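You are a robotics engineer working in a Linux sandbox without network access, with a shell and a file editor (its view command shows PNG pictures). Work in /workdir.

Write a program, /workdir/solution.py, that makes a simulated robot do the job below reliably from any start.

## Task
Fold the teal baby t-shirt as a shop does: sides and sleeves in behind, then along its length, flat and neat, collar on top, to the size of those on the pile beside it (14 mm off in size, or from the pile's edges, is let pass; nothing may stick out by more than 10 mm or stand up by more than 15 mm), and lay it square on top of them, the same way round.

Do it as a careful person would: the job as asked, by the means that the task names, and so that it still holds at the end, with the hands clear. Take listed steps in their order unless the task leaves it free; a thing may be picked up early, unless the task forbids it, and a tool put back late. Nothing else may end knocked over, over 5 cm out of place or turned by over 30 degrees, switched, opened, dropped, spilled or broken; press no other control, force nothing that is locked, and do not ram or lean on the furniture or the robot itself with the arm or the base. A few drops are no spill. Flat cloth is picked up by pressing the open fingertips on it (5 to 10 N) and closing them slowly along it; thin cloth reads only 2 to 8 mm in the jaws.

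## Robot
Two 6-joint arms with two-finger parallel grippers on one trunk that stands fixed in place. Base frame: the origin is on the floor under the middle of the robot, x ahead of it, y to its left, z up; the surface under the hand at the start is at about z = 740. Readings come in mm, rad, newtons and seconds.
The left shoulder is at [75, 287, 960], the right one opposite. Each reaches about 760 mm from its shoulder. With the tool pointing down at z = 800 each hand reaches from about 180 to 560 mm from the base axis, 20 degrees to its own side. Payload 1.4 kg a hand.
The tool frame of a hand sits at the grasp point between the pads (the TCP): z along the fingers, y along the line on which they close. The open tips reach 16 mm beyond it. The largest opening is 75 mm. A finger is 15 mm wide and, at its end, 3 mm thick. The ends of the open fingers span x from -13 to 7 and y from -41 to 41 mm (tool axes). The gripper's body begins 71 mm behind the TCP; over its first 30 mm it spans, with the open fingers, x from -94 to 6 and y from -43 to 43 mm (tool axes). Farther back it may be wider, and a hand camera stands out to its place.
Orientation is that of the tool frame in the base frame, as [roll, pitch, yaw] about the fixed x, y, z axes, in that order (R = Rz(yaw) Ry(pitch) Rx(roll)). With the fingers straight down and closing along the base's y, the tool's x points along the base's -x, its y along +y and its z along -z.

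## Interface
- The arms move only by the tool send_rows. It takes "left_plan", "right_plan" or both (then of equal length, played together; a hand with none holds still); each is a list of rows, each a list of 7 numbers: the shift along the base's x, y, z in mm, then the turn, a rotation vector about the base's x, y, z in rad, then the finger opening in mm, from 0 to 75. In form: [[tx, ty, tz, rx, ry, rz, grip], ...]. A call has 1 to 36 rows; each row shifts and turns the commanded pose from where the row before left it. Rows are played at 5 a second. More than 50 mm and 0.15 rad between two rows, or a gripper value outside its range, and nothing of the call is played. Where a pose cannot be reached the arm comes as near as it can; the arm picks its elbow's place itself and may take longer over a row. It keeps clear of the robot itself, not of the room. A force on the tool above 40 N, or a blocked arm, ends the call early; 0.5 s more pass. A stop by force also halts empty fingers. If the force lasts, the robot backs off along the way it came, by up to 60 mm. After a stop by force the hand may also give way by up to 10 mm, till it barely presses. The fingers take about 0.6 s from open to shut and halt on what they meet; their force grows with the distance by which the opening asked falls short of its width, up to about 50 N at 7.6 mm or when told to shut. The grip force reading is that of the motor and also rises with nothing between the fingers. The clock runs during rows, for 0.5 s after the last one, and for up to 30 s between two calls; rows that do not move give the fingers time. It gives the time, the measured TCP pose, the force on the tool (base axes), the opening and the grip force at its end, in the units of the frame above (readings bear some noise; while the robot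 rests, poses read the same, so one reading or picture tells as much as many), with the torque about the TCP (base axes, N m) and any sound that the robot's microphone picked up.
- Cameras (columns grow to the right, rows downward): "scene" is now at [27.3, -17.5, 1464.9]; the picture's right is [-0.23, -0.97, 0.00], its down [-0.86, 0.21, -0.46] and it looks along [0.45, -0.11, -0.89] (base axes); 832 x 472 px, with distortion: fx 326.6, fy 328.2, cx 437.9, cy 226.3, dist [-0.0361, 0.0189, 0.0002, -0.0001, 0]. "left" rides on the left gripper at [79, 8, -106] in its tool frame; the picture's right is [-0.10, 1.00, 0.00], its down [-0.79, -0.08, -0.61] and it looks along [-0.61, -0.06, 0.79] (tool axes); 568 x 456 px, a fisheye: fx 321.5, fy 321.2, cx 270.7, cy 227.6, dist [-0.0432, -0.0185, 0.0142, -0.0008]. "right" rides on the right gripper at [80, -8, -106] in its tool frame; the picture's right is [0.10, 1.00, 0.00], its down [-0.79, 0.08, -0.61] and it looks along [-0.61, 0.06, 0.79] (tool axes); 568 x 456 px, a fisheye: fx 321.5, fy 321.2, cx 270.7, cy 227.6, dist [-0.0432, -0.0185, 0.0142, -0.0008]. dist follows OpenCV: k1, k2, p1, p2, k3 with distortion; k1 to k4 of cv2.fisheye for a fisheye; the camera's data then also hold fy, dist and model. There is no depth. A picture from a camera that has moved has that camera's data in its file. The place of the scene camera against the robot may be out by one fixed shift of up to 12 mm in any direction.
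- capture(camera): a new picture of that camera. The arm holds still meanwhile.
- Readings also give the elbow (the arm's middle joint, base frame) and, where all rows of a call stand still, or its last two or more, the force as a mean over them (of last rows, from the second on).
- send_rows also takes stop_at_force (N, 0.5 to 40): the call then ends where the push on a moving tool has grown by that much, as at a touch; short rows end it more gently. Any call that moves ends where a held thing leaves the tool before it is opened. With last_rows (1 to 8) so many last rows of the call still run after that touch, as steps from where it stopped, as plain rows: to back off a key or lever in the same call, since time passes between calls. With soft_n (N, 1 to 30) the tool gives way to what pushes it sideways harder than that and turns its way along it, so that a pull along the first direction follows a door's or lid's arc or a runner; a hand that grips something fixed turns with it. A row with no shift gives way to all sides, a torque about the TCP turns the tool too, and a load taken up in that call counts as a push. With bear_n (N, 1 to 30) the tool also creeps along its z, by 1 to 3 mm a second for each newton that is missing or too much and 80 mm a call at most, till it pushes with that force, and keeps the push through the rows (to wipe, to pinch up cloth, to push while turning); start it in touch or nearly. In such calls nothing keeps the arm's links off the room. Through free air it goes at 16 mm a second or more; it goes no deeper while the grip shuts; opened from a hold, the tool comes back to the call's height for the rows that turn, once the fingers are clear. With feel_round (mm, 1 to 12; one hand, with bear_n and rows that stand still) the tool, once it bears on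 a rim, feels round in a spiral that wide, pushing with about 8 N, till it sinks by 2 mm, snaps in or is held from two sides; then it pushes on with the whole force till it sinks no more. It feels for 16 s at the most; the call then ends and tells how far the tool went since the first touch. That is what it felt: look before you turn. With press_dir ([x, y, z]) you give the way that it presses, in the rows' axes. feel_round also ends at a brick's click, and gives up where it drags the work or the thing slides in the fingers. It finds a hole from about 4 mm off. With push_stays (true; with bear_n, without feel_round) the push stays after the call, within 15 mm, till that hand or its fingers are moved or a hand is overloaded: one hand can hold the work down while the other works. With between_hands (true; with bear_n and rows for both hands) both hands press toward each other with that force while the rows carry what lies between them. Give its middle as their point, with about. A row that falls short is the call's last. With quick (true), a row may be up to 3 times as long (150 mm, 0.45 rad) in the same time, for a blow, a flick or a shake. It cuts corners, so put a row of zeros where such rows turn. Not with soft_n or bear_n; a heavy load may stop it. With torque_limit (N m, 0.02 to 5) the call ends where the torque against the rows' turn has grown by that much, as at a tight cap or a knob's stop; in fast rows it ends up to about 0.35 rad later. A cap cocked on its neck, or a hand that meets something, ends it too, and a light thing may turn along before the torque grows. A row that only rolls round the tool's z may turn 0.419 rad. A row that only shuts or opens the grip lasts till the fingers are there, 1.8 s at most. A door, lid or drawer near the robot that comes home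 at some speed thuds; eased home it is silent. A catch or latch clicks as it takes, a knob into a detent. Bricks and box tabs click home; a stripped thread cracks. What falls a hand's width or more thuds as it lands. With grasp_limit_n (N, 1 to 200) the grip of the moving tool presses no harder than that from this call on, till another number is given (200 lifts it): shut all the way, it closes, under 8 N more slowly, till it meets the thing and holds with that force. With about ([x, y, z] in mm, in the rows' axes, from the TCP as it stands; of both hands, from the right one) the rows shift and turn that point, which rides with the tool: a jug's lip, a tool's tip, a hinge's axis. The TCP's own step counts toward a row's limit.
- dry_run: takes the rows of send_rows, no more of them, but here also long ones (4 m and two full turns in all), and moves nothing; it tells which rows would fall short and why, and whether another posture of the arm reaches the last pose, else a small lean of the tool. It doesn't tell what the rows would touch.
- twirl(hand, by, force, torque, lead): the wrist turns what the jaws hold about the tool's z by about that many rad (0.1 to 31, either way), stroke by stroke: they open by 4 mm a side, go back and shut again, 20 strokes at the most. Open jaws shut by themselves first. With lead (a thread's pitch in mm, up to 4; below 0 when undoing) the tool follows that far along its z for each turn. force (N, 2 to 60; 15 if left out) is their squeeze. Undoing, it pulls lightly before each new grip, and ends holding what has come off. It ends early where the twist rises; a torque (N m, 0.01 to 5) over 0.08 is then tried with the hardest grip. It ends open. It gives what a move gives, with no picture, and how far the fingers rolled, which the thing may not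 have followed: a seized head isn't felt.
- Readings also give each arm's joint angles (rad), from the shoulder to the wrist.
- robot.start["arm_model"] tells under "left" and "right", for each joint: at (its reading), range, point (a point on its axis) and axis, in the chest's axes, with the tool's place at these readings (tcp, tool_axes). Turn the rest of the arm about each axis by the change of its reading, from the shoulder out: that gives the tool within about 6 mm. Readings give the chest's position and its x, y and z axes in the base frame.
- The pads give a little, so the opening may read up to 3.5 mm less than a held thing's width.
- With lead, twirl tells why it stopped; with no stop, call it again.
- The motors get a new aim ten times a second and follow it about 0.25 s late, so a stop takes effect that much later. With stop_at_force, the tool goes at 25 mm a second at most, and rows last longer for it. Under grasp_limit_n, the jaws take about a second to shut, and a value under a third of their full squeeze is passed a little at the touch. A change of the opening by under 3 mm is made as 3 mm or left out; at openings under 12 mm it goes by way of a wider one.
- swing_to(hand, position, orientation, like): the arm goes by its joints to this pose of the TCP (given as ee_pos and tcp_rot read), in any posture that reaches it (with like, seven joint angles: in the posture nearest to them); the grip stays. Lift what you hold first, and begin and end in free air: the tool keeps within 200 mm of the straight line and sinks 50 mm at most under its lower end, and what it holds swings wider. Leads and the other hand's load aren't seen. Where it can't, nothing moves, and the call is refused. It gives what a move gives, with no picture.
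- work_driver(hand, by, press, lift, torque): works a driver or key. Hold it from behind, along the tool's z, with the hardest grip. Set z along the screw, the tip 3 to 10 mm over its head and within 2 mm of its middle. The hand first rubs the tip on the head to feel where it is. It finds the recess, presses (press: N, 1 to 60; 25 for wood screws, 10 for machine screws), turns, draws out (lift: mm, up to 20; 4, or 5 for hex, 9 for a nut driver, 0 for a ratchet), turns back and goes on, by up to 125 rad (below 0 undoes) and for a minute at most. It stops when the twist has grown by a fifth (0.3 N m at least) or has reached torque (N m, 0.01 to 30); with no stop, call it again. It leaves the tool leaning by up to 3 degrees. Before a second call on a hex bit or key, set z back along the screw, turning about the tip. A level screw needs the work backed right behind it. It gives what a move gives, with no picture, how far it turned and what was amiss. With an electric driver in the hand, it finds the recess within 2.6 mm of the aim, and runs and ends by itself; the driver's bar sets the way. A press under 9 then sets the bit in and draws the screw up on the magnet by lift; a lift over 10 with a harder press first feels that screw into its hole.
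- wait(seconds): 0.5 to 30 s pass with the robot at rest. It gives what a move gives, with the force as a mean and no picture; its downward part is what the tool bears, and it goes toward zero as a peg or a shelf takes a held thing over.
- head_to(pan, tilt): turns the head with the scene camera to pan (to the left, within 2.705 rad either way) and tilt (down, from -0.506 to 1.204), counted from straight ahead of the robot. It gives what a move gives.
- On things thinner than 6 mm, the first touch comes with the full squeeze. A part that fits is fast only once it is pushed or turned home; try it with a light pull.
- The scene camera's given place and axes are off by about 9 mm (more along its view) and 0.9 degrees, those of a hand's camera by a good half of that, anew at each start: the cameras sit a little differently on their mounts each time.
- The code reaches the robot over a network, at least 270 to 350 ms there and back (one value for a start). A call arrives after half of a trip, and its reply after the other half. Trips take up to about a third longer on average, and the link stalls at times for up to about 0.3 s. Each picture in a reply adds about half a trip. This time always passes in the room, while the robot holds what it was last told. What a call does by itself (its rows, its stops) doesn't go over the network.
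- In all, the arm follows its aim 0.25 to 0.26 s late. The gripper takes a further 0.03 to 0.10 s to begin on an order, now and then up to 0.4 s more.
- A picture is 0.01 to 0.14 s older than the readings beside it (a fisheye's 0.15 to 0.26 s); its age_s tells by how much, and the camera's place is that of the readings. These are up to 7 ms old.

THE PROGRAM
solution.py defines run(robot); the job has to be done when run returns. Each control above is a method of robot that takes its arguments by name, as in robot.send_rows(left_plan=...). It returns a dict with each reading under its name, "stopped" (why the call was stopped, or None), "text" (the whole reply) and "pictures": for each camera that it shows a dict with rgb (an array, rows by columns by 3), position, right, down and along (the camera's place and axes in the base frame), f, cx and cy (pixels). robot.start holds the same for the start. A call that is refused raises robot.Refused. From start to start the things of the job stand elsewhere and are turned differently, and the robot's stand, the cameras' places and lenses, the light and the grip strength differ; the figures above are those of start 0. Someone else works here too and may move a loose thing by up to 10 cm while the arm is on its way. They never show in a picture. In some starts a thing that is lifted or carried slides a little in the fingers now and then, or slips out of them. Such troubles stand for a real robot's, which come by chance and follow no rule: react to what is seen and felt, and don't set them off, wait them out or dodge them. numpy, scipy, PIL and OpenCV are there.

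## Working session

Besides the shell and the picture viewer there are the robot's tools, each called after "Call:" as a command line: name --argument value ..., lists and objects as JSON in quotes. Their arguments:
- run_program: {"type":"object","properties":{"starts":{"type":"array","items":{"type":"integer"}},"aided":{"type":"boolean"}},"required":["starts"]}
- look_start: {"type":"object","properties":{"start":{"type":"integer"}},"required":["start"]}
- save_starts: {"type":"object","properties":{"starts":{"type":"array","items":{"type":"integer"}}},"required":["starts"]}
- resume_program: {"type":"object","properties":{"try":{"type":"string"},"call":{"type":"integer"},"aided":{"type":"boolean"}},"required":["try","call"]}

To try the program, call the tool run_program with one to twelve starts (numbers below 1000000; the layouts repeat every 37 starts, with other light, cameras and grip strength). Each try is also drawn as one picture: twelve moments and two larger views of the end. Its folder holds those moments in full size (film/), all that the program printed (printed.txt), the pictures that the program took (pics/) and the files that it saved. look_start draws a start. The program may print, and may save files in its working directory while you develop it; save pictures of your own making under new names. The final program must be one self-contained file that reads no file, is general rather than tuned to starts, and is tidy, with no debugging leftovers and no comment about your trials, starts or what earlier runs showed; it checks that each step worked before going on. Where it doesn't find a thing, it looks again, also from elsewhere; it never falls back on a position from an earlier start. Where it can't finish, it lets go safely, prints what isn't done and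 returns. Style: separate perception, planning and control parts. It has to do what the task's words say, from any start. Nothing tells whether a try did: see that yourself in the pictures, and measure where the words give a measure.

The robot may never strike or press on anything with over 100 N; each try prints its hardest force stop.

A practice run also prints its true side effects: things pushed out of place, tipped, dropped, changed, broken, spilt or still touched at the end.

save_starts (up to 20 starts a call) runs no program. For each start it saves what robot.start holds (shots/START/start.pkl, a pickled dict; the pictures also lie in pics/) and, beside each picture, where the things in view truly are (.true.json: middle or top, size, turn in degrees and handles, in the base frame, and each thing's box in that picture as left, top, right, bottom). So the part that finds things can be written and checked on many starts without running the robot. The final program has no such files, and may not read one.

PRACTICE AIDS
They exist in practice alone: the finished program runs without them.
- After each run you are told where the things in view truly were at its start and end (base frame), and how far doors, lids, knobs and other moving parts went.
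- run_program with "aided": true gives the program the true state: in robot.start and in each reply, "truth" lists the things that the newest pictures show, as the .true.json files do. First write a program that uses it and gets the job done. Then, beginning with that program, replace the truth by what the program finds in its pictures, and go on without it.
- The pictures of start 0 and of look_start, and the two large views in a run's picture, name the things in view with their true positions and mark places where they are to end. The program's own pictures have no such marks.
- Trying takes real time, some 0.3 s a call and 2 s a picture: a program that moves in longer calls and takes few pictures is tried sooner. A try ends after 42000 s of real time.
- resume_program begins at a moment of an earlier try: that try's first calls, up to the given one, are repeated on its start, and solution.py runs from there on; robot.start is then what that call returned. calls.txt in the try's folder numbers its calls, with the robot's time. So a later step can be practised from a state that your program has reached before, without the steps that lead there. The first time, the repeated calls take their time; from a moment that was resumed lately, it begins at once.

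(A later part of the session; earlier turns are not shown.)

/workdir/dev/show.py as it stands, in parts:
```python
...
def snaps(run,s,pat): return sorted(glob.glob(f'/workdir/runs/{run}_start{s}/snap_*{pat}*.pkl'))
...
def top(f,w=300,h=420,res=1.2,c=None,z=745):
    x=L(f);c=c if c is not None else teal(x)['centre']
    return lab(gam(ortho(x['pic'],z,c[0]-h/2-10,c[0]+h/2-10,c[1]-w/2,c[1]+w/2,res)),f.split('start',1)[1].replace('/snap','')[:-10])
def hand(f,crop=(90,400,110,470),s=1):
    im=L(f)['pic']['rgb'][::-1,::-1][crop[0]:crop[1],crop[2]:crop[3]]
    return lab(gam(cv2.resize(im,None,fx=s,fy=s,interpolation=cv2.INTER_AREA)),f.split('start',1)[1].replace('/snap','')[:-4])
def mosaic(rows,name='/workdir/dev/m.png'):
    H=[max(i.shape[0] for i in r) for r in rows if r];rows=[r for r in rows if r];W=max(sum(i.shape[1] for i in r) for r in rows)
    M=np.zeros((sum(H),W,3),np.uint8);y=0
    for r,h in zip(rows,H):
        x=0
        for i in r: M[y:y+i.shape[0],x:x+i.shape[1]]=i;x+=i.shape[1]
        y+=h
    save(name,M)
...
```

```bash
cd /workdir/dev; cat e_ctl.py z_dbg.py j_job.py
```

```text
# ----------------------------------------------------------------------------------------------------- control

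class Arms:
    """Plays paths of poses. bias: where a hand reads itself to be, less where its fingertips really are."""

    def __init__(self, robot):
        self.robot, self.reading = robot, robot.start
        self.aim = {h: self.pose(h) for h in HANDS}
        self.bias = {h: UP.copy() for h in HANDS}
        self.room = Room(900, -600)
        DBG.arms = self  # DEV

    def pose(self, hand):
        axes = Rotation.from_euler("xyz", self.reading[hand + "_tcp_rot"]).as_matrix()
        return Pose(self.reading[hand + "_ee_pos"] + axes @ TIP, tool_angles(axes), min(75.0, self.opening(hand)))

    def opening(self, hand):
        return float(self.reading[hand + "_opening"])

    def plan(self, moves, step=45.0, hover=0.0):
        return DBG.spare(self.room, plan_moves(self.room, moves, step, hover, self.aim))  # DEV
        return plan_moves(self.room, moves, step, hover, self.aim)

    def route(self, goals, starts=None):
        """Free paths to these poses, clear of the room and of the other arm."""
        paths = self.plan({h: Move((starts or self.aim)[h], goal, roam=45.0) for h, goal in goals.items()})
        return {h: path[1:] for h, path in paths.items()}

    def play(self, paths, **options):
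        """True if all rows were played; otherwise the aims are set to where the hands are."""
        dense = {h: [self.aim[h]] for h in paths}
        for k in range(max(len(path) for path in paths.values())):
            goals = {h: path[min(k, len(path) - 1)] for h, path in paths.items()}
            count = max(len(line(dense[h][-1], goal, 47.0)) for h, goal in goals.items())
            for h, goal in goals.items():
                dense[h] += line(dense[h][-1], goal, 47.0, count)
        rows = {h: [[*(b.tcp - a.tcp), *turn_between(a.axes, b.axes), float(np.clip(b.grip, 0, 75))]
                    for a, b in zip(path, path[1:])] for h, path in dense.items()}
        for first in range(0, len(next(iter(rows.values()))), 36):
            plans = {h + "_plan": np.array(r[first:first + 36]).tolist() for h, r in rows.items()}
            self.reading = self.robot.send_rows(**plans, **options)
            for h, path in dense.items():
                self.aim[h] = path[min(first + 36, len(path) - 1)]
            DBG.call(self, dense, options)  # DEV
            if self.reading["stopped"] or "out of reach" in self.reading["text"]:
                for h in paths:
                    self.aim[h] = self.pose(h).moved(grip=self.aim[h].grip)
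                return False
        return True

    def move(self, paths):
        if not self.play(paths):
            raise Again("a hand was stopped on its way")

    def bear(self, paths, force):
        """Plays the paths with the fingertips pressing down."""
        played = self.play(paths, bear_n=force, press_dir=[0, 0, -1])
        for h in paths:
            self.aim[h] = self.aim[h].moved((self.pose(h).tip[2] - 6 * played - self.aim[h].tip[2]) * UP)
        return played

    def park(self, hands=HANDS, rise=0.0):
        lifted = {h: self.aim[h].moved(rise * UP) for h in hands}
        way = self.route({h: PARK[h] for h in hands}, lifted)
        self.move({h: [lifted[h]] * (rise > 0) + way[h] for h in hands})

    def back_off(self):
        """Opens the hands where they are and takes them out of the way."""
        low = [h for h in HANDS if self.aim[h].tip[2] < TABLE_Z + 150]
        self.play({h: [self.aim[h].moved(6 * UP, max(self.aim[h].grip, 24))] * 3 for h in HANDS})
        if low:
            self.play({h: line(self.aim[h], self.aim[h].moved(45 * UP), 15) for h in low})
        self.play(self.route(PARK))

    def hover(self, poses, height):
        way = self.route({h: p.moved(self.bias[h] + (height + 22) * UP) for h, p in poses.items()})
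        self.move({h: way[h] + [p.moved(self.bias[h] + height * UP)] * 2 for h, p in poses.items()})

    def lower(self, poses, heights):
        self.move({h: [p.moved(self.bias[h] + z * UP) for z in heights] for h, p in poses.items()})

    def touch(self, hand):
        """Feels down for the surface and gives the height at which the hand reads it."""
        start = self.aim[hand]
        for _ in range(2):
            self.play({hand: line(self.aim[hand], start.moved(-29 * UP), 1.5)}, stop_at_force=12)
            if start.tip[2] - self.aim[hand].tip[2] > 3:
                break
        return self.pose(hand).tip[2]

    def pinch(self, grabs):
        """Presses the open fingertips on the cloth and closes them along it."""
        paths = {}
        for h, grab in grabs.items():
            poses = [p.moved(self.bias[h]) for p in grab.closing()]
            paths[h] = poses[:1] * 4 + poses[1:] + [poses[-1].moved(0.3 * grab.inward)]
        if not self.bear(paths, grab.cloth.force):
            self.bear({h: [path[-1]] * 4 for h, path in paths.items()}, grab.cloth.force)
        for h, grab in grabs.items():
            self.bias[h][2] = self.pose(h).tip[2] - TABLE_Z - grab.cloth.thick

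    def carry(self, paths):
        """Moves held cloth. If a hold is lost before most of the way is done, the cloth is laid back."""
        if self.play({h: path[1:] + path[-1:] for h, path in paths.items()}):
            if all(self.opening(h) > 0.5 for h in paths):
                return
        hand, path = next(iter(paths.items()))
        done = int(np.argmin([np.linalg.norm(p.tip - self.aim[hand].tip) for p in path]))
        DBG.p('CARRY STOPPED', done, len(path))  # DEV
        if done > 0.7 * len(path):
            self.play({h: path[done:] for h, path in paths.items()})
            return
        self.play({h: path[done::-1] for h, path in paths.items()})
        raise Again("the cloth slipped out of the fingers")

    def release(self, grabs, opening, out):
        steps = {h: release_moves(grab, self.aim[h], opening, out) for h, grab in grabs.items()}
        away = self.plan({h: move for h, (_, move) in steps.items()}, 14)
        way = self.route({h: PARK[h] for h in grabs}, {h: away[h][-1] for h in grabs})
        if not self.play({h: steps[h][0] + away[h][1:] + way[h] for h in grabs}):
            self.back_off()

    def press_along(self, hand, start, goal, force):
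        """Sets both fingertips on the cloth and takes it along from one pose to the other."""
        path = self.plan({hand: pressing_track(start, goal)}, 12, 40)[hand]
        way = self.route({hand: path[0].moved(50 * UP)})[hand]
        self.move({hand: way + [path[0].moved(z * UP) for z in (30, 15, 5)]})
        self.bear({hand: path[:1] * 5 + path[1:] + path[-1:]}, force)

    def press_on(self, hand, shift, turn, force):
        """Takes the pressed cloth on by a little more; the soft arm trails its aim."""
        tip = self.pose(hand).tip + level(shift + LAG * unit(shift) * min(np.linalg.norm(shift) / 4, 1))
        goal = Pose([*tip[:2], self.aim[hand].tip[2]], self.aim[hand].angles + [turn, 0, 0], self.aim[hand].grip)
        self.bear({hand: line(self.aim[hand], goal, 10, 2) + [goal]}, force)


LAG = 6.0


class Dbg:
    def __init__(s):
        s.f = open('log.txt', 'w'); s.t0 = time.time(); s.n = 0; s.arms = None; s.tag = ''; s.calls = 0
    def p(s, *a):
        print(*[np.round(x, 1) if isinstance(x, (np.ndarray, float)) else x for x in a], file=s.f, flush=True)
    def begin(s, robot):
        if 'VARY' in globals(): VARY(robot)
    def call(s, arms, paths, options):
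        r = arms.reading
        out = '  t%.1f w%.0f n%d %s' % (r['time_s'], time.time() - s.t0, max(map(len, paths.values())), ','.join(options)[:4])
        for h in paths:
            m = arms.pose(h); a = arms.aim[h]
            out += ' |%s tip %s err %s r%s F %s op %.1f' % (h[0], m.tip.round(0), (m.tip - a.tip).round(1), (turn_between(a.axes, m.axes) / DEG).round(0), np.round(r[h + '_force']), arms.opening(h))
        stop = r['stopped'] or ''
        print(out.replace('. ', ' ').replace('.]', ']').replace('  ', ' '), 'touch' if 'as much as was asked' in stop else stop and 'STOP ' + stop, file=s.f, flush=True)
        extra = [l for l in r['text'].split('\n') if 'reach' in l]
        if extra: s.p('   REACH', str(extra)[:300])
    def spare(s, room, paths):
        a = room.spare({h: (np.array([q.tip for q in p]), np.array([q.angles for q in p])) for h, p in paths.items()})
        i, j = np.unravel_index(a.argmin(), a.shape)
        names = [h[0] + n for h in paths for n in ('Reach', 'Furn', 'Table', 'Body', 'Fold')] + ['AA', 'AA', 'HH']
        if a.min() < 1: s.p('   SPARE', round(a.min()), names[i], '%d/%d' % (j, a.shape[1]), s.tag)
        return paths
    def snap(s, robot, cam):
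        import pickle
        r = robot.capture(camera=cam); s.n += 1
        with open('snap_%02d_%s_%s.pkl' % (s.n, s.tag, cam), 'wb') as f:
            pickle.dump(dict(pic=r['pictures'][cam], truth=r.get('truth'), reading={k: v for k, v in (s.arms.reading if s.arms else {}).items() if k not in ('pictures', 'text', 'truth')}), f)
        t = {x['name'].split()[x['name'].startswith('folded')]: x for x in r.get('truth') or []}
        if cam == 'scene' and 'teal' in t and 'yellow' in t:
            s.p('   TRUE', s.tag, str([t['teal'].get(k) for k in ('centre', 'top_z', 'neck')]).replace('.0', ''), 'pile', str(t['yellow']['centre'][:2] + [t['yellow']['yaw'] + 90]).replace('.0', ''))
        return r
    def look(s, job, tag, cam='scene'):
        s.tag = tag; s.snap(job.arms.robot, cam)
    def pinched(s, job, grabs, attempt):
        for h, g in grabs.items():
            s.p('PINCH', h, attempt, job.arms.opening(h), 'yaw', round(g.yaw / DEG), 'lean', round(g.lean / DEG), 'open', g.opening)
            if job.arms.opening(h) < g.cloth.holds or g.cloth is PACKET: s.look(job, 'shut', h)
    def end(s, job):
        arms, P = job.arms, job.pile
        if not job.arms.robot.start.get('truth'): return
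        p = Pose(at_height(P.origin - 60 * P.v - 390 * heading(66 * DEG), 90), [66 * DEG, 32 * DEG, 0], 75)
        p.tip[0] = max(p.tip[0], 260)
        path = arms.plan({'right': Move(arms.aim['right'], p, free_goal=(.2, .2, .2), roam=45)})
        if arms.room.spare({'right': (np.array([q.tip for q in path['right']]), np.array([q.angles for q in path['right']]))}).min() > 0:
            arms.play({'right': path['right'][1:]}); s.look(job, 'side', 'right')


DBG = Dbg()


# ----------------------------------------------------------------------------------------------------- the job

class Job:
    """frame: where the shirt lies. shape: its outline in that frame when it was last seen whole."""

    def __init__(self, robot):
        self.arms, self.eyes = Arms(robot), Eyes(robot)
        self.frame, self.shape = Frame((0, 0), 0), SHIRT
        self.crease = CREASE.copy()
        self.pile = self.size = None

    def steps(self):
        return [("finding the shirt", self.survey),
                ("folding in the left side", lambda: self.fold_side("left")),
                ("folding in the right side", lambda: self.fold_side("right")),
                ("folding the shirt along its length", self.fold_length),
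                ("turning the shirt the right way round", self.turn_round),
                ("laying the shirt on the pile", self.lay_on_pile),
                ("patting the shirt flat and square", self.finish)]

    def attempt(self, step):
        for tries_left in (2, 1, 0):
            try:
                return step()
            except Again as reason:
                DBG.p('AGAIN', reason)  # DEV
                if not tries_left:
                    raise Trouble(reason) from reason
                self.arms.back_off()

    # Looking

    def locate(self, height=4):
        """Finds the shirt as it was last left, wherever it now lies."""
        DBG.tag = 'locate'  # DEV
        patch = self.eyes.shirt(height)
        fit = place_shape(self.shape, patch, self.frame.angle)
        DBG.p('locate', self.frame.local(fit.frame.origin), fit.frame.angle / DEG, round(100 * fit.share))  # DEV
        if fit.share < 0.6:
            raise Trouble("the shirt does not lie as it should")
        self.frame, self.shape = fit.frame, fit.frame.local(patch.outline)
        return patch

    def follow(self, height, unchanged, guess=None, reach=25):
        """Follows the shirt by that part of its rim which has kept its shape, while the arms hide some of it."""
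        patch, guess = self.eyes.shirt(height), guess or self.frame
        fit = match(self.shape, patch.rim(unchanged(*guess.local(patch.points).T)), guess, reach, 0.14)
        DBG.p('follow', DBG.tag, self.frame.local(fit.frame.origin), (fit.frame.angle - self.frame.angle) / DEG, round(100 * fit.share))  # DEV
        self.frame = fit.frame if fit.share > 0.6 else guess
        return patch

    def check_unmoved(self, height):
        fit = match(self.shape, self.eyes.shirt(height).rim(), self.frame, 25, 0.14)
        if fit.share < 0.5 or np.linalg.norm(fit.frame.origin - self.frame.origin) > 12:
            raise Again("the shirt has moved")

    def offset_seen(self, hand, sight, shape, spot, height):
        """Where the hand's camera sees a spot of the shirt, less where it is taken to be; None if it is unsure."""
        bias = self.arms.bias[hand]
        fit = seen_from_hand(*sight, height + bias[2], shape, Frame(self.frame.origin + bias[:2], self.frame.angle))
        offset = fit.frame.world(self.frame.local(spot)) - spot
        DBG.p('   align', hand, offset, 'turn', (fit.frame.angle - self.frame.angle) / DEG, 'share', round(fit.share * 100), 'scale', round(fit.scale * 100), 'z', bias[2])  # DEV
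        return offset if fit.share > 0.6 else None

    def sight(self, hand):
        DBG.tag = 'hover'  # DEV
        pose = self.arms.pose(hand)
        return self.eyes.hand_view(hand, pose), pose.tip

    def survey(self):
        """Finds the shirt and the table, and ties the scene camera to the arms by a look from the left hand."""
        arms = self.arms
        arms.park()
        DBG.tag = 'start'  # DEV
        self.frame, edges = self.eyes.survey()
        arms.room = Room(edges[0] - 25, edges[1])
        spot = self.frame.world([205, 150])
        wish = Pose(at_height(spot, 25), [self.frame.angle + 10 * DEG, -10 * DEG, 0], 40)
        stance = arms.plan({"left": pressing_track(wish, wish)}, hover=35)["left"][0]
        arms.hover({"left": stance}, 5)
        offset = self.offset_seen("left", self.sight("left"), SHIRT, spot, 3)
        self.check_unmoved(3)
        if offset is None:
            raise Again("the hand's camera does not find the shirt")
        self.eyes.shift[:2] += offset
        arms.room = Room(*(edges + offset))
        DBG.p('shift', self.eyes.shift, 'room', edges + offset)  # DEV
        arms.park(["left"], 20)

    # Taking hold

    def take(self, grabs, shape):
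        """Each hand finds its spot with its own camera, feels for the table and pinches until the jaws read cloth."""
        arms, cloth = self.arms, next(iter(grabs.values())).cloth
        stances = {h: grab.closing()[0] for h, grab in grabs.items()}
        arms.hover(stances, cloth.hover - cloth.thick)
        sights = {h: self.sight(h) for h in grabs}

        def align(hand):
            if cloth is PACKET:  # DEV
                self.offset_seen(hand, sights[hand], shape, grabs[hand].spot, cloth.rim_height); return 0  # DEV
            offset = self.offset_seen(hand, sights[hand], shape, grabs[hand].spot, cloth.rim_height)
            if offset is None or np.linalg.norm(offset - arms.bias[hand][:2]) > 25:
                return None
            change, arms.bias[hand][:2] = np.linalg.norm(offset - arms.bias[hand][:2]), offset
            return change

        if None in [align(h) for h in grabs]:
            self.check_unmoved(cloth.rim_height)
        arms.lower(stances, (cloth.hover - cloth.thick - 2, cloth.hover - cloth.thick - 6, 9))
        empty = grabs
        for attempt in range(3):
            if attempt:
                for grab in empty.values():
                    grab.bite_deeper()
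                stances = {h: grab.closing()[0] for h, grab in empty.items()}
                arms.move({h: [arms.aim[h].moved(9 * UP, 12)] for h in empty})
                arms.lower(stances, (cloth.hover - 8, cloth.hover - 8, 9))
            for h in empty:
                arms.bias[h][2] = arms.touch(h) - stances[h].tip[2]
            astray = {h: stances[h] for h in empty if not attempt and (align(h) or 0) > 3}
            if astray:
                arms.move({h: [arms.aim[h].moved(7 * UP)] + [p.moved(arms.bias[h] + z * UP) for z in (7, 4, 1)]
                           for h, p in astray.items()})
            arms.pinch(empty)
            DBG.pinched(self, empty, attempt)  # DEV
            empty = {h: grab for h, grab in empty.items() if not cloth.holds * (1 - 0.15 * attempt) <= arms.opening(h) < 18}
            if not empty:
                return
        raise Again("the fingers get no hold of the cloth")

    # Folding

    def fold_side(self, side):
        arms, k = self.arms, SIDE[side]
        self.locate()

        def other_side(u, v):
            return k * v < 45

        loose = self.crease + [5, 8]
        paths = arms.plan(side_moves(side, self.frame, loose, arms.bias), 28, 45)
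        grabs = {h: Grab(self.frame.world(uv), -k * self.frame.v, paths[h][0].angles, self.frame.world(SHIRT), SINGLE)
                 for h, (uv, _) in side_holds(side).items()}
        self.take(grabs, SHIRT)
        DBG.tag = 'pinched'  # DEV
        self.follow(4, other_side)
        arms.carry(arms.plan(side_moves(side, self.frame, loose, arms.bias, arms.aim), 24))
        DBG.tag = 'held'  # DEV
        excess = self.follow(4, other_side).crease(self.frame, side) - self.crease
        DBG.p('HELD', side, 'wish', self.crease, 'excess', excess, [arms.opening(h) for h in grabs])  # DEV
        arms.play(arms.plan(tightening_moves(side, self.frame, excess, arms.aim), 10))
        arms.release(grabs, 22, 22)
        DBG.tag = 'folded'  # DEV
        patch = self.follow(4, other_side)
        shape, crease = self.frame.local(patch.outline), patch.crease(self.frame, side)
        DBG.p('FOLDED', side, crease, 'max', (k * shape[:, 1]).max())  # DEV
        if (k * shape[:, 1]).max() > 110 or np.isnan(crease).any():
            raise Again("the side has not stayed folded")
        self.shape, self.crease = shape, np.clip(2 * CREASE - crease, CREASE - 8, CREASE + 10)

    def slide(self, spot, shift, turn=0.0):
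        """Two fingertips press on the cloth at this spot and take it along."""
        arms, hand = self.arms, "left"
        start = Pose(at_height(spot, 4) + arms.bias[hand], [self.frame.angle, 0, 0], 72)
        if abs(turn) > 1:
            start = Pose(start.tip, [-0.5 - turn / 2, 0, 0], start.grip)
        goal = Pose(start.tip + level(shift + LAG * unit(shift)), start.angles + [turn, 0, 0], start.grip)
        arms.press_along(hand, start, goal, 4)
        arms.park([hand], 45)
        self.frame = Frame(Frame(spot + shift, turn).world(self.frame.origin - spot), self.frame.angle + turn)

    def fold_length(self):
        arms = self.arms
        patch = self.locate()
        x, y = self.frame.world([SHOULDER_HOLD, 0])
        too_far = x - 542 + 0.4 * abs(y)
        if too_far > 10:
            self.slide(self.frame.world([75, 0]), -np.array([too_far, np.clip(y, -0.25 * too_far, 0.25 * too_far)]))
            patch = self.locate()
        frame = self.frame = match(STRIP, patch.rim(), self.frame, 20, 0.1).frame
        self.shape = frame.local(patch.outline)
        holds = {h: np.array([SHOULDER_HOLD, SIDE[h] * (np.nan_to_num(patch.crease(frame, h)[1], nan=CREASE[1]) - 17)])
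                 for h in HANDS}
        paths = arms.plan(shoulder_stances(frame, holds, arms.bias))
        grabs = {h: Grab(frame.world(holds[h]), -frame.u, paths[h][0].angles, patch.outline, DOUBLE) for h in HANDS}
        self.take(grabs, self.shape)
        lifts, drawn = shoulder_lifts(frame, arms.aim)
        arms.carry(arms.plan(lifts, 30))
        DBG.tag = 'drawn'  # DEV
        self.follow(4, lambda u, v: u < 130, Frame(frame.world([drawn, 0]), frame.angle), 50)
        arms.carry(arms.plan(shoulder_moves(self.frame, holds, arms.bias, arms.aim), 32, 20))
        DBG.look(self, 'laidover')  # DEV
        arms.release(grabs, 26, 22)
        self.frame = Frame(self.frame.origin, self.frame.angle - np.pi)
        self.find_packet()
        if abs(self.size - PILE_SIZE).max() > 35:
            raise (Again if self.size[0] > 320 else Trouble)("the shirt has not come out at the size of the pile")

    # Stacking

    def find_packet(self, support=0.0):
        DBG.tag = 'packet'  # DEV
        patch = self.eyes.shirt(support + 12)
        self.frame, self.size = patch.box(self.frame.angle)
        self.shape = self.frame.local(patch.outline)
        DBG.p('PACKET', self.frame.origin, self.frame.angle / DEG, self.size)  # DEV
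        return patch

    def turn_round(self):
        """Turns the folded shirt the way the pile lies, at a place where both hands can get at its sides."""
        DBG.tag = 'pile'  # DEV
        pile = self.pile = self.eyes.pile()
        goal = Frame([np.clip(pile.origin[0], 340, 420), pile.origin[1] - 290], 0.6 * pile.angle)
        for _ in range(3):
            self.find_packet()
            turn = (goal.angle - self.frame.angle + np.pi) % (2 * np.pi) - np.pi
            if abs(turn) < 12 * DEG and np.linalg.norm(goal.origin - self.frame.origin) < 35:
                return
            self.slide(self.frame.origin, goal.origin - self.frame.origin, turn)
            self.frame = goal
        raise Trouble("the folded shirt does not turn under the fingers")

    def lay_on_pile(self):
        arms = self.arms
        patch = self.find_packet()
        packet, pile = self.frame, self.pile
        holds = {h: np.array([EDGE_HOLD[0], SIDE[h] * (self.size[1] / 2 - EDGE_HOLD[1])]) for h in HANDS}
        bias = {h: arms.bias[h].copy() for h in HANDS}
        paths = arms.plan(carrying_tracks(packet, holds, pile, bias), 36, 30)
        grabs = {h: Grab(packet.world(holds[h]), -SIDE[h] * packet.v, paths[h][0].angles, patch.outline, PACKET)
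                 for h in HANDS}
        self.take(grabs, self.shape)
        DBG.look(self, 'scooped')  # DEV
        paths = {h: [arms.aim[h]] + [p.moved(arms.bias[h] - bias[h]) for p in path[1:]] for h, path in paths.items()}
        half = len(paths['left']) // 2  # DEV
        arms.carry({h: p[:half] for h, p in paths.items()}); DBG.look(self, 'air'); DBG.look(self, 'air', 'left'); paths = {h: p[half - 1:] for h, p in paths.items()}  # DEV
        arms.carry(paths)
        self.straighten({h: path[-3:] for h, path in paths.items()})
        for grab in grabs.values():
            grab.sense *= -1
        arms.release(grabs, 24, 30)

    def straighten(self, descents):
        """Looks at the shirt while it is still held, and if need be raises it and lays it down anew."""
        for _ in range(2):
            DBG.tag = 'laid'  # DEV
            frame, size = self.eyes.shirt(PILE_TOP + 12).box(self.pile.angle)
            shift, turn = self.pile.origin - frame.origin, self.pile.angle - frame.angle
            DBG.p('LAID', self.pile.local(frame.origin), -turn / DEG, size)  # DEV
            if np.linalg.norm(shift) < 5:
                return
            lifts = {h: path[-2::-1] for h, path in descents.items()}
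            descents = {h: [p.moved(level(shift)) for p in path] for h, path in descents.items()}
            if not self.arms.play({h: lifts[h] + path + path[-1:] for h, path in descents.items()}):
                return

    def finish(self):
        arms, hand = self.arms, "left"
        self.frame = self.pile
        self.find_packet(PILE_TOP)
        DBG.p('RESULT', self.pile.local(self.frame.origin), (self.frame.angle - self.pile.angle) / DEG, self.size)  # DEV
        if np.linalg.norm(self.frame.origin - self.pile.origin) > 50:
            raise Trouble("the shirt does not lie on the pile")
        for uv in ((-55, -35), (-55, 35), (35, 35), (35, -35)):
            pose = Pose(at_height(self.frame.world(uv), PILE_TOP + 10) + arms.bias[hand], [self.frame.angle, 0, 0], 50)
            arms.press_along(hand, pose, pose, 6)
            arms.move({hand: [arms.aim[hand].moved(z * UP) for z in (25, 50)]})
            DBG.look(self, 'pat')  # DEV
        arms.park([hand])
        self.find_packet(PILE_TOP)
        seen = self.pile.local(self.frame.world(self.shape))
        off = max(abs(np.append(seen.max(0), -seen.min(0)) - np.tile(PILE_SIZE / 2, 2)).max(), abs(self.size - PILE_SIZE).max())
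        DBG.p('FINAL', self.pile.local(self.frame.origin), (self.frame.angle - self.pile.angle) / DEG, self.size, 'off', off)  # DEV
        DBG.end(self)  # DEV
        if off > 14:
            raise Trouble(f"it lies on the pile, but is {off:.0f} mm off the pile's size or edges")


def run(robot):
    DBG.begin(robot)  # DEV
    job = Job(robot)
    steps = job.steps()
    for done, (_, step) in enumerate(steps):
        try:
            job.attempt(step)
        except (Trouble, robot.Refused) as reason:
            DBG.p('GIVE UP', reason)  # DEV
            job.arms.back_off()
            print(f"Not done: {', '.join(name for name, _ in steps[done:])} ({reason}).")
            return
        except Exception:  # DEV
            import traceback; DBG.p(traceback.format_exc()); print('crashed'); return  # DEV
    print("The shirt is folded and lies on the pile.")
```

```bash
cd /workdir/dev; cat x_res.py; cat lib.py show.py lg.sh; cat fake.py; cat all.sh
```

```text
def probe(job):
    import pickle
    arms, robot = job.arms, job.arms.robot
    rng = np.random.default_rng(1); U = rng.uniform; log = []
    while len(log) < 70:
        n = len(log); h = HANDS[n % 2]; k = SIDE[h]
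        if n < 52:
            y, z = U(-150, 150), U(745, 960); ang = np.array([U(-60, 60), U(-25, 25), U(-20, 20)]) * DEG
            path = [Pose([340 - 7 * j, y, z], ang, 30) for j in range(34)]
        else:
            h = 'right'; x, z = U(260, 480), U(790, 850); ang = np.array([U(-45, 15), 0, U(45, 66)]) * DEG
            path = [Pose([x, 0 + 12 * j, z], ang, 10) for j in range(34)]
        o = other(h)
        sp = arms.room.spare({h: (np.array([p.tip for p in path]), np.array([p.angles for p in path])), o: (np.tile(arms.aim[o].tip, (34, 1)), np.tile(arms.aim[o].angles, (34, 1)))}).min(0)
        use = np.flatnonzero(np.cumprod(sp > -3))
        if len(use) < 10: continue
        path = [Pose([340, -k * -100, 940], path[0].angles * .5, 30), path[0].moved(30 * UP)] + path[:len(use)]
        last = arms.aim[h]; rows = []
        for p in path:
            rows.append([*(p.tcp - last.tcp), *turn_between(last.axes, p.axes), p.grip]); last = p
        try:
            log.append((h, [(p.tip, p.angles) for p in path], robot.dry_run(**{h + '_plan': np.array(rows).tolist()})['text']))
        except robot.Refused as e:
            log.append((h, [], str(e)))
    pickle.dump(log, open('probe.pkl', 'wb'))


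def run(robot):
    job = Job(robot); job.arms.aim = {h: PARK[h].moved() for h in HANDS}
    job.eyes.shift = np.array([-12.6, 6.1, 2.8]); job.arms.room = Room(729, -305); job.shape = STRIP; job.frame = Frame((265, -33), -.04)
    try:
        if 'Fake' not in str(type(robot)): probe(job)
        job.fold_length(); job.turn_round(); job.lay_on_pile()
        job.frame = job.pile; job.find_packet(PILE_TOP); DBG.end(job)
        job.arms.park()
        arms = job.arms
        p = Pose(at_height(job.frame.origin, PILE_TOP + 6) + arms.bias['left'], [job.frame.angle, 0, 0], 72)
        arms.press_along('left', p, p.moved([-16, 0, 0]), 2); arms.park(['left'], 45)
        job.find_packet(PILE_TOP)
    except Exception as e:
        import traceback
        DBG.p(traceback.format_exc()); print('failed', repr(e))
import os
for f in ('a_geom.py','b_see.py','c_kin.py'): exec(open('/workdir/dev/'+f).read())
from show import *
LAY={int(k):v for k,v in json.load(open('/workdir/dev/layouts.json')).items()}
np.set_printoptions(precision=1,suppress=True,linewidth=200)
def rpose(r,h):
    ax=Rotation.from_euler('xyz',r[h+'_tcp_rot']).as_matrix();return Pose(r[h+'_ee_pos']+ax@TIP,tool_angles(ax),r[h+'_opening'])
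def tv_im(tv,polys=(),pts=()):
    im=np.ascontiguousarray(gam(tv.rgb.clip(0,255)))
    for p,c in polys: cv2.polylines(im,[np.round((p-tv.low)*16).astype(np.int32)],True,c,1,cv2.LINE_AA,4)
    for p,c in pts:
        for q in np.atleast_2d(p): cv2.circle(im,tuple(int(v) for v in np.round(q-tv.low)),1,c,-1)
    return np.ascontiguousarray(im.transpose(1,0,2)[::-1,::-1])
"""show.py RUN PATTERN [starts] : mosaics of snapshots"""
import sys,glob
from cam import *
def snaps(run,s,pat): return sorted(glob.glob(f'/workdir/runs/{run}_start{s}/snap_*{pat}*.pkl'))
def L(f): return pickle.load(open(f,'rb'))
def teal(x):
    for t in x.get('truth') or []:
        if 'teal' in t['name']: return t
def gam(im,g=.75): return (255*(im/255.)**g).astype(np.uint8)
def lab(im,t):
    im=np.ascontiguousarray(im);cv2.putText(im,t,(3,14),0,.5,(255,255,255),1,cv2.LINE_AA);return im
def top(f,w=300,h=420,res=1.2,c=None,z=745):
    x=L(f);c=c if c is not None else teal(x)['centre']
    return lab(gam(ortho(x['pic'],z,c[0]-h/2-10,c[0]+h/2-10,c[1]-w/2,c[1]+w/2,res)),f.split('start',1)[1].replace('/snap','')[:-10])
def hand(f,crop=(90,400,110,470),s=1):
    im=L(f)['pic']['rgb'][::-1,::-1][crop[0]:crop[1],crop[2]:crop[3]]
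    return lab(gam(cv2.resize(im,None,fx=s,fy=s,interpolation=cv2.INTER_AREA)),f.split('start',1)[1].replace('/snap','')[:-4])
def mosaic(rows,name='/workdir/dev/m.png'):
    H=[max(i.shape[0] for i in r) for r in rows if r];rows=[r for r in rows if r];W=max(sum(i.shape[1] for i in r) for r in rows)
    M=np.zeros((sum(H),W,3),np.uint8);y=0
    for r,h in zip(rows,H):
        x=0
        for i in r: M[y:y+i.shape[0],x:x+i.shape[1]]=i;x+=i.shape[1]
        y+=h
    save(name,M)
def near(f,c=None,r=80,size=256):
    x=L(f);t=teal(x);c=np.array(c if c is not None else t['centre'],float);px=project(x['pic'],c[None])[0].astype(int)
    im=np.pad(x['pic']['rgb'],((r,r),(r,r),(0,0)))[px[1]:px[1]+2*r,px[0]:px[0]+2*r]
    if 'scene' not in f: im=im[::-1,::-1]
    return lab(gam(cv2.resize(im,(size,size),interpolation=cv2.INTER_CUBIC)),f.split('start',1)[1].replace('/snap','')[:-4]+(' %d'%t['top_z'] if t else ''))
#!/bin/bash
# lg.sh RUN START [pattern]
grep -E "${3:-HELD|FOLDED|PINCH|PACKET|PILE|SHOVED|ROLL|LAID|RESULT|FINAL|AGAIN|GIVE UP|STOP|REACH|Error}" /workdir/runs/$1_start$2/log.txt | sed -E 's/^ +//; s/\. /  /g; s/ +/ /g' | cut -c1-${W:-150}
"""Kinematic stand-in with crude cloth and pictures: checks row limits, reach, and that the program runs through."""
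from lib import *
import sys
Rot=Rotation
class Refused(Exception): pass
def cloud(shape):
    lo=shape.min(0);m=np.zeros((np.ptp(shape,axis=0)+2).astype(int)[::-1],np.uint8);cv2.fillPoly(m,[np.round(shape-lo).astype(np.int32)],1)
    return np.argwhere(m)[:,::-1]+lo
class Fake:
    Refused=Refused
    def __init__(s,i):
        s.start=start(i);s.l=l=LAY[i]
        s.start['truth']=json.load(open(f'/workdir/shots/{i}/pics/000_scene.true.json'))['things']
        s.r=dict(s.start); s.t=0
        s.p={h:np.array(s.r[h+'_ee_pos']) for h in HANDS};s.R={h:Rot.from_euler('xyz',s.r[h+'_tcp_rot']) for h in s.p};s.g={h:75 for h in s.p}
        s.c=Frame(l['hem'],l['ang']).world(cloud(SHIRT));s.y=Frame(l['pile'],l['pang']).world(cloud(FOLDED));s.hold={};s.z=3;s.folds=0;s.worst=(99,)
        s.room=Room(l['pivot'][0]+337,l['pivot'][1]+75);s.calls=0;s.hook=None
    def tip(s,h): return s.p[h]+s.R[h].as_matrix()@TIP
    def out(s):
        r=dict(s.r);r['time_s']=s.t;r['text']='';r['stopped']=None;s.calls+=1
        for h in s.p: r[h+'_ee_pos']=s.p[h]+[0,0,max(742-s.tip(h)[2],0)];r[h+'_tcp_rot']=s.R[h].as_euler('xyz');r[h+'_opening']=max(s.g[h],5 if h in s.hold else 0);r[h+'_force']=[0,0,0]
        if s.hook: s.hook(s)
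        return r
    def cloth(s,was):
        for h in HANDS:
            t=s.tip(h)
            if s.g[h]<1 and h not in s.hold and t[2]<800 and np.linalg.norm(s.c-t[:2],axis=1).min()<10: s.hold[h]=dict(at=t[:2].copy(),high=False,yaw=tool_angles(s.R[h].as_matrix())[0])
        for h,k in s.hold.items(): k['high']|=s.tip(h)[2]>770
        low=[h for h,k in s.hold.items() if not k['high'] and np.linalg.norm(s.tip(h)[:2]-was[h][:2])>.5 and abs(s.tip(h)[2]-was[h][2])<6]
        if False:
            d=np.mean([s.tip(h)[:2]-was[h][:2] for h in low],0);s.c+=d
            for k in s.hold.values(): k['at']+=d
        if s.folds==2 and len(s.hold)==2:
            t=np.mean([s.tip(h) for h in HANDS],0);a=np.mean([k['at'] for k in s.hold.values()],0);u=unit(s.c.mean(0)-a);H=t[2]-740
            d=(a-t[:2])@u+H*H/260
            if d>0 and H<128: 
                s.c-=d*u
                for k in s.hold.values(): k['at']-=d*u
        if s.folds==3 and 'left' in s.hold:
            k=s.hold['left'];n=heading(s.l['pang']+np.pi/2)
            if k['high'] and 'e' not in k: e=s.c-k['at']+n*22;k['e']=e-2*(e@n)[:,None]*n;s.z=52
            if 'e' in k and s.g['left']<1: s.c=s.tip('left')[:2]+k['e']
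        elif len(s.hold)==2 and max(s.g.values())<1 and all(k['high'] and s.tip(h)[2]<772 for h,k in s.hold.items()):
            k=s.hold['left'];c=k.setdefault('c0',s.c)
            a=np.mean([k['at'] for k in s.hold.values()],0);b=np.mean([s.tip(h)[:2] for h in HANDS],0)
            n=unit(b-a);d=(c-(a+b)/2)@n+3.5;s.c=c-2*np.minimum(d,0)[:,None]*n+(d<0)[:,None]*7*n*np.minimum(-d/15,1)[:,None]
        done=[h for h in s.hold if s.g[h]>8]
        if done:
            s.folds+=s.hold[done[0]]['high']
            for h in done: del s.hold[h]
    def send_rows(s,left_plan=None,right_plan=None,**k):
        q=3 if k.get('quick') else 1
        if left_plan and right_plan: assert len(left_plan)==len(right_plan)
        n=len(left_plan or right_plan);assert 1<=n<=36
        for j in range(n):
            was={h:s.tip(h) for h in HANDS}
            for h,pl in(('left',left_plan),('right',right_plan)):
                if pl is None: continue
                r=pl[j];assert np.linalg.norm(r[:3])<=50*q and np.linalg.norm(r[3:6])<=.15*q and 0<=r[6]<=75,(h,r)
                s.p[h]=s.p[h]+r[:3];s.R[h]=Rot.from_rotvec(r[3:6])*s.R[h];s.g[h]=r[6]
            if k.get('stop_at_force') and any(pl and s.tip(h)[2]<742 for h,pl in(('left',left_plan),('right',right_plan))):
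                s.t+=j*.2+.85;return dict(s.out(),stopped='touch')
            s.cloth(was)
            a=s.room.spare({h:(s.tip(h)[None],tool_angles(s.R[h].as_matrix())[None]) for h in HANDS})[:,0]
            names=[h[0]+m for h in HANDS for m in('Reach','Furn','Table','Body','Fold')]+['AA','AA','HH']
            s.worst=min(s.worst,(round(a.min()),names[a.argmin()],round(s.t),j))
        if k.get('bear_n'):
            for h,pl in(('left',left_plan),('right',right_plan)):
                if pl and abs(s.g[h]-56)<.1:
                    d=np.sum(pl,0);t=s.tip(h)[:2];s.c=Frame(t-6*unit(d[:2]),d[5]).world(s.c-t+d[:2])
            for h,pl in(('left',left_plan),('right',right_plan)):
                if pl: s.p[h][2]+=736-s.tip(h)[2]+abs(s.R[h].as_matrix()[2,1])*s.g[h]/2
        s.t+=n*.2+.85;return s.out()
    def head_to(s,**k): s.t+=1.5;return s.out()
    def wait(s,seconds): s.t+=seconds;return s.out()
    def capture(s,camera):
        s.t+=.4;p=dict(s.start['pictures'][camera]);p['dist']=np.zeros(5)
        if camera=='scene':
            a=np.array([np.cos(.2)*np.cos(1.05),np.sin(.2)*np.cos(1.05),-np.sin(1.05)]);r=np.array([np.sin(.2),-np.cos(.2),0]);p.update(along=a,right=r,down=np.cross(a,r),position=np.array([28,0,1465.]))
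        else:
            R=s.R[camera].as_matrix();k=SIDE[camera]
            p.update(position=s.p[camera]+R@[79,8*k,-106],right=R@[-.1*k,.995,0],down=R@[-.79,-.08*k,-.61],along=R@[-.61,-.06*k,.79])
        H,W=p['rgb'].shape[:2];u,v=np.meshgrid((np.arange(W)-p['cx'])/p['f'],(np.arange(H)-p['cy'])/p['fy'])
        if camera!='scene': r=np.hypot(u,v)+1e-9;u,v=u*np.tan(r)/r,v*np.tan(r)/r
        d=p['along']+u[...,None]*p['right']+v[...,None]*p['down'];im=np.full((H,W,3),120,np.uint8)
        def hit(z): return p['position'][:2]+d[...,:2]*((740+z-p['position'][2])/np.minimum(d[...,2],-1e-3))[...,None]
        x=hit(0);im[(x[...,0]<s.room.far)&(x[...,1]>s.room.right)&(x[...,1]<s.room.right+750)]=(135,100,72)
        for pts,z,c in((s.y,32,(140,118,48)),(s.c,s.z,(30,80,80))):
            m=np.zeros((1400,1400),np.uint8);q=np.round(pts+[0,500]).astype(int).clip(0,1399);m[q[:,1],q[:,0]]=1;m=cv2.morphologyEx(m,cv2.MORPH_CLOSE,np.ones((3,3),np.uint8))
            im[cv2.remap(m,(hit(z)+[0,500]).astype(np.float32),None,cv2.INTER_NEAREST)>0]=c
        if camera=='scene': im[hit(122)[...,0]<157]=35
        else:
            for k in(1,-1): cv2.fillPoly(im,[np.round(project(p,s.p[camera]+np.array([(x,k*(s.g[camera]/2+y),z) for x,y,z in[(6,0,11),(6,2.5,11),(6,25,-55),(-8,0,-50)]])@R.T)).astype(np.int32)],(50,50,50))
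        p['rgb']=im
        return dict(pictures={camera:p},truth=s.start['truth'],stopped=None,text='')
if __name__=='__main__':
    for i in sys.argv[1:]:
        os.makedirs('/tmp/fk/'+i,exist_ok=True);os.chdir('/tmp/fk/'+i);os.system('rm -f snap*')
        g={};exec(compile(open('/workdir/solution.py').read(),'/workdir/solution.py','exec'),g);f=Fake(int(i));t0=time.process_time();g['run'](f)
        P=Frame(f.l['pile'],f.l['pang']);q=P.local(f.c)
        print(i,'t %.0f cpu %.0f'%(f.t,time.process_time()-t0),'worst',f.worst,'box',q.min(0).round(),q.max(0).round(),flush=True)
#!/bin/bash
cd /workdir/dev
(python3 fake.py $(seq 0 2 36) > /tmp/fa.txt 2>&1 &  python3 fake.py $(seq 1 2 35) > /tmp/fb.txt 2>&1; wait)
cat /tmp/fa.txt /tmp/fb.txt | grep -v "^The shirt is" | awk '/worst/{ if (substr($7,2)+0<1) printf "%s %s%s%s; ",$1,$7,$8,$9; next} {print}'; echo
for i in $(seq 0 36); do grep -h SPARE /tmp/fk/$i/log.txt | awk -v i=$i '$2<-1{printf "%s:%s %s %s %s; ",i,$2,$3,$4,$5}'; done; echo
```

```bash
cd /workdir/dev; ./mk.sh a_geom.py b_see.py c_kin.py d_plan.py e_ctl.py z_dbg.py j_job.py x_res.py; python3 -m pyflakes ../solution.py 2>/dev/null | head; cat ../runs/020_start0/calls.txt | sed -n 30,40p | cut -c1-200
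```

```text
built
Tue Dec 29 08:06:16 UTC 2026
30 62.2 s send_rows
31 65.3 s send_rows
32 65.6 s capture
33 69.8 s send_rows
34 70.1 s capture
35 72.0 s send_rows
36 77.0 s send_rows
37 77.3 s capture
38 78.1 s capture
39 83.6 s send_rows
40 83.9 s capture
```

Call:
resume_program --try "020_start0" --call 36 --aided true

```text
start 0: the program ran to its end; ended at 163 s after 101 calls; force stops 0; side effects: baby tee is still touched; picture: runs/021_start0/film.png
truly, at the start (base frame, mm): teal baby t-shirt middle [453.0, -36.0, 742.0], its own corners (two of the hem, then the upper outer ends) [[268.0, -168.0, 742.0], [273.0, 101.0, 745.0], [544.0, 171.0, 743.0], [537.0, -247.0, 743.0]], the middle of its top edge [613.0, -39.0, 742.0], 100% lying open; larder left door middle [398.0, -525.0, 998.0], turned to 0.0 degrees (shut 0.0, open 98.0); folded yellow baby t-shirt middle [490.0, 307.0, 770.0], turned -97.0 degrees; folded white baby t-shirt middle [487.0, 304.0, 750.0], turned -100.0 degrees
truly, at the end (base frame, mm): teal baby t-shirt middle [419.0, -24.0, 746.0], its own corners (two of the hem, then the upper outer ends) [[246.0, -44.0, 749.0], [253.0, 22.0, 758.0], [504.0, -61.0, 750.0], [514.0, -8.0, 752.0]], the middle of its top edge [573.0, -34.0, 742.0], 57% lying open; folded yellow baby t-shirt middle [490.0, 307.0, 770.0], turned -97.0 degrees; folded white baby t-shirt middle [487.0, 304.0, 750.0], turned -100.0 degrees
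truly, parts that move: larder left door turns from 0 (shut) to 98 (open) degrees: 0 at the start, 0 to 0 on the way, 0 at the end
failed Again('the fingers get no hold of the cloth')
```

```bash
cd /workdir/runs/021_start0; ls; cut -c1-230 log.txt
```

```text
calls.txt
film
film.png
log.txt
pics
printed.txt
probe.pkl
snap_01_locate_scene.pkl
snap_02_locate_scene.pkl
snap_03_hover_left.pkl
snap_04_hover_right.pkl
snap_05_shut_left.pkl
snap_06_shut_right.pkl
snap_07_shut_left.pkl
snap_08_shut_right.pkl
snap_09_shut_left.pkl
snap_10_shut_right.pkl
solution.py
   TRUE locate [[442, -36, 746], 763, [600, -42, 742]] pile [490, 307, -7]
locate [-10.7   2. ] -2.1 92
 t106.4 w779 n17 |l tip [330 -34 751] err [ 0.4 -0.5 0.8] r[-0 0 -0] F [-0 1 2] op 71.7 
 t109.6 w812 n13 bear |l tip [285 -23 745] err [ 6.8 -2.6 0.2] r[-1 -1 -0] F [ 5 -4 6] op 71.7 
 t113.2 w828 n15 |l tip [266 420 967] err [1.5 0.4 2.4] r[0 0 0] F [-3 -2 -1] op 39.6 
   TRUE locate [[399, -25, 746], 763, [557, -34, 742]] pile [490, 307, -7]
locate [1.9 4.2] -3.3 100
   SPARE 0 lReach 19/20 locate
 t119.3 w839 n22 |l tip [554 33 771] err [0.3 2.2 4 ] r[ 0 -0 0] F [-3 1 2] op 42.5 |r tip [ 547 -102 768] err [ 1.2 -2  1.3] r[-0 0 -0] F [-5 -1 1] op 43.1 
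   align left [ 3.  -0.5] turn 1.2 share 95 scale 104 z 1.0
   align right [7.8 2.6] turn 2.0 share 100 scale 101 z 1.0
 t121.8 w850 n4 |l tip [557 34 755] err [0.4 3.4 2.4] r[ 0 -0 0] F [ 5 -2 0] op 42.5 |r tip [555 -99 755] err [ 1.6 -1.3 1.8] r[-0 0 -0] F [-5 -1 2] op 43.1 
 t123.2 w863 n21 stop |l tip [557 33 754] err [ 0.9 2.1 30.4] r[ 0 -0 0] F [-5 1 -1] op 42.5 touch
 t125.5 w882 n22 stop |l tip [558 31 748] err [ 1.3 0.8 24.4] r[ 0 -0 0] F [ 4 -1 -0] op 42.5 touch
 t129.6 w917 n21 stop |r tip [555 -97 745] err [ 1.1 0.8 20.5] r[ 1 0 -1] F [-0 -2 3] op 43.1 touch
   align left [2.9 5.8] turn 1.4 share 89 scale 104 z 5.4
   align right [7.5 1.8] turn 1.8 share 100 scale 100 z 1.5
 t131.3 w932 n5 |l tip [555 37 748] err [-1.1 0.2 -1.6] r[ 0 -0 0] F [ 2 -1 0] op 42.5 
 t134.8 w968 n14 bear |l tip [545 31 743] err [ 6.1 -6 -5.1] r[-2 -1 -0] F [ 5 -1 9] op 1.5 |r tip [544 -94 743] err [ 7.5 3.8 -1 ] r[ 1 -2 0] F [5 0 9] op 0.0 
PINCH left 0 1.5 yaw -92 lean 32 open 42.0
PINCH right 0 0.0 yaw 87 lean 30 open 42.0
 t137.3 w999 n2 |l tip [544 32 746] err [ 4.6 -5 -0.3] r[-1 -1 -0] F [-2 1 3] op 11.4 |r tip [540 -96 746] err [ 3.6 1.2 -0.7] r[-0 -1 0] F [6 1 1] op 11.9 
 t138.8 w1018 n4 |l tip [554 36 752] err [-1.4 -0.9 -1 ] r[-0 0 -0] F [-1 1 2] op 45.5 |r tip [553 -98 753] err [ 1  0.1 -0.3] r[-1 -0 0] F [-4 -1 2] op 46.0 
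 t141.9 w1054 n21 stop |l tip [553 33 747] err [-1.8 -4.2 22.4] r[-2 1 -0] F [-0 1 3] op 45.5 touch
 t145.6 w1100 n21 stop |r tip [553 -97 746] err [ 0.4 1.6 21.2] r[0 0 0] F [-2 -2 3] op 46.0 touch
 t149.0 w1150 n14 bear |l tip [545 31 744] err [ 8.6 -6.6 -2.2] r[-2 -2 -0] F [ 6 -0 10] op 1.5 |r tip [543 -94 743] err [ 9.4 3.1 -1.2] r[ 1 -2 0] F [ 6 -1 10] op 1.8 
PINCH left 1 1.5 yaw -92 lean 32 open 46.0
PINCH right 1 1.8 yaw 87 lean 30 open 46.0
 t151.0 w1176 n2 |l tip [545 31 746] err [ 8.9 -6.3 -0.1] r[-2 -2 -0] F [ 7 -3 1] op 11.4 |r tip [540 -96 746] err [ 6.7 1.5 -0.5] r[ 0 -2 0] F [-0 -1 1] op 11.7 
 t152.4 w1188 n4 |l tip [554 36 754] err [-0.1 -0.8 -1.6] r[-0 0 -0] F [-2 0 2] op 50.6 |r tip [ 551 -100 754] err [ 0 -1.6 -1.1] r[-0 -0 0] F [-6 -2 2] op 49.5 
 t155.2 w1214 n21 stop |l tip [553 34 749] err [-0.8 -3.5 22.5] r[-1 0 -0] F [ 6 -2 3] op 50.6 touch
 t158.5 w1258 n21 stop |r tip [550 -98 748] err [-1 -0.2 22 ] r[ 0 0 -0] F [-6 -2 3] op 49.7 touch
 t162.2 w1307 n15 bear |l tip [546 31 744] err [12.3 -6.4 -2.1] r[-2 -2 -0] F [ 5 -0 9] op 2.0 |r tip [541 -94 744] err [10.5 3.2 -1.6] r[ 1 -2 0] F [ 4 -1 9] op 0.0 
PINCH left 2 2.0 yaw -92 lean 32 open 50.0
PINCH right 2 0.0 yaw 87 lean 30 open 50.0
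Traceback (most recent call last):
  File "solution.py", line 1224, in run
    job.fold_length(); job.turn_round(); job.lay_on_pile()
    ~~~~~~~~~~~~~~~^^
  File "solution.py", line 1082, in fold_length
    self.take(grabs, self.shape)
    ~~~~~~~~~^^^^^^^^^^^^^^^^^^^
  File "solution.py", line 1025, in take
    raise Again("the fingers get no hold of the cloth")
<run_path>.Again: the fingers get no hold of the cloth
```

```bash
cd /workdir/dev; cat > t3.py <<'E'
from lib import *
fs=snaps('021',0,'')
r1=[top(fs[0],res=1.3),top(fs[1],res=1.3)]
h=[hand(f,crop=(40,420,90,490),s=.9) for f in fs[2:]]
mosaic([r1+[cv2.resize(np.array(__import__('PIL.Image').Image.open('/workdir/runs/021_start0/film.png').convert('RGB')),None,fx=.3,fy=.3)][:0]+h[:2],h[2:5],h[5:]])
E
python3 t3.py
```

```text
(no output)
```

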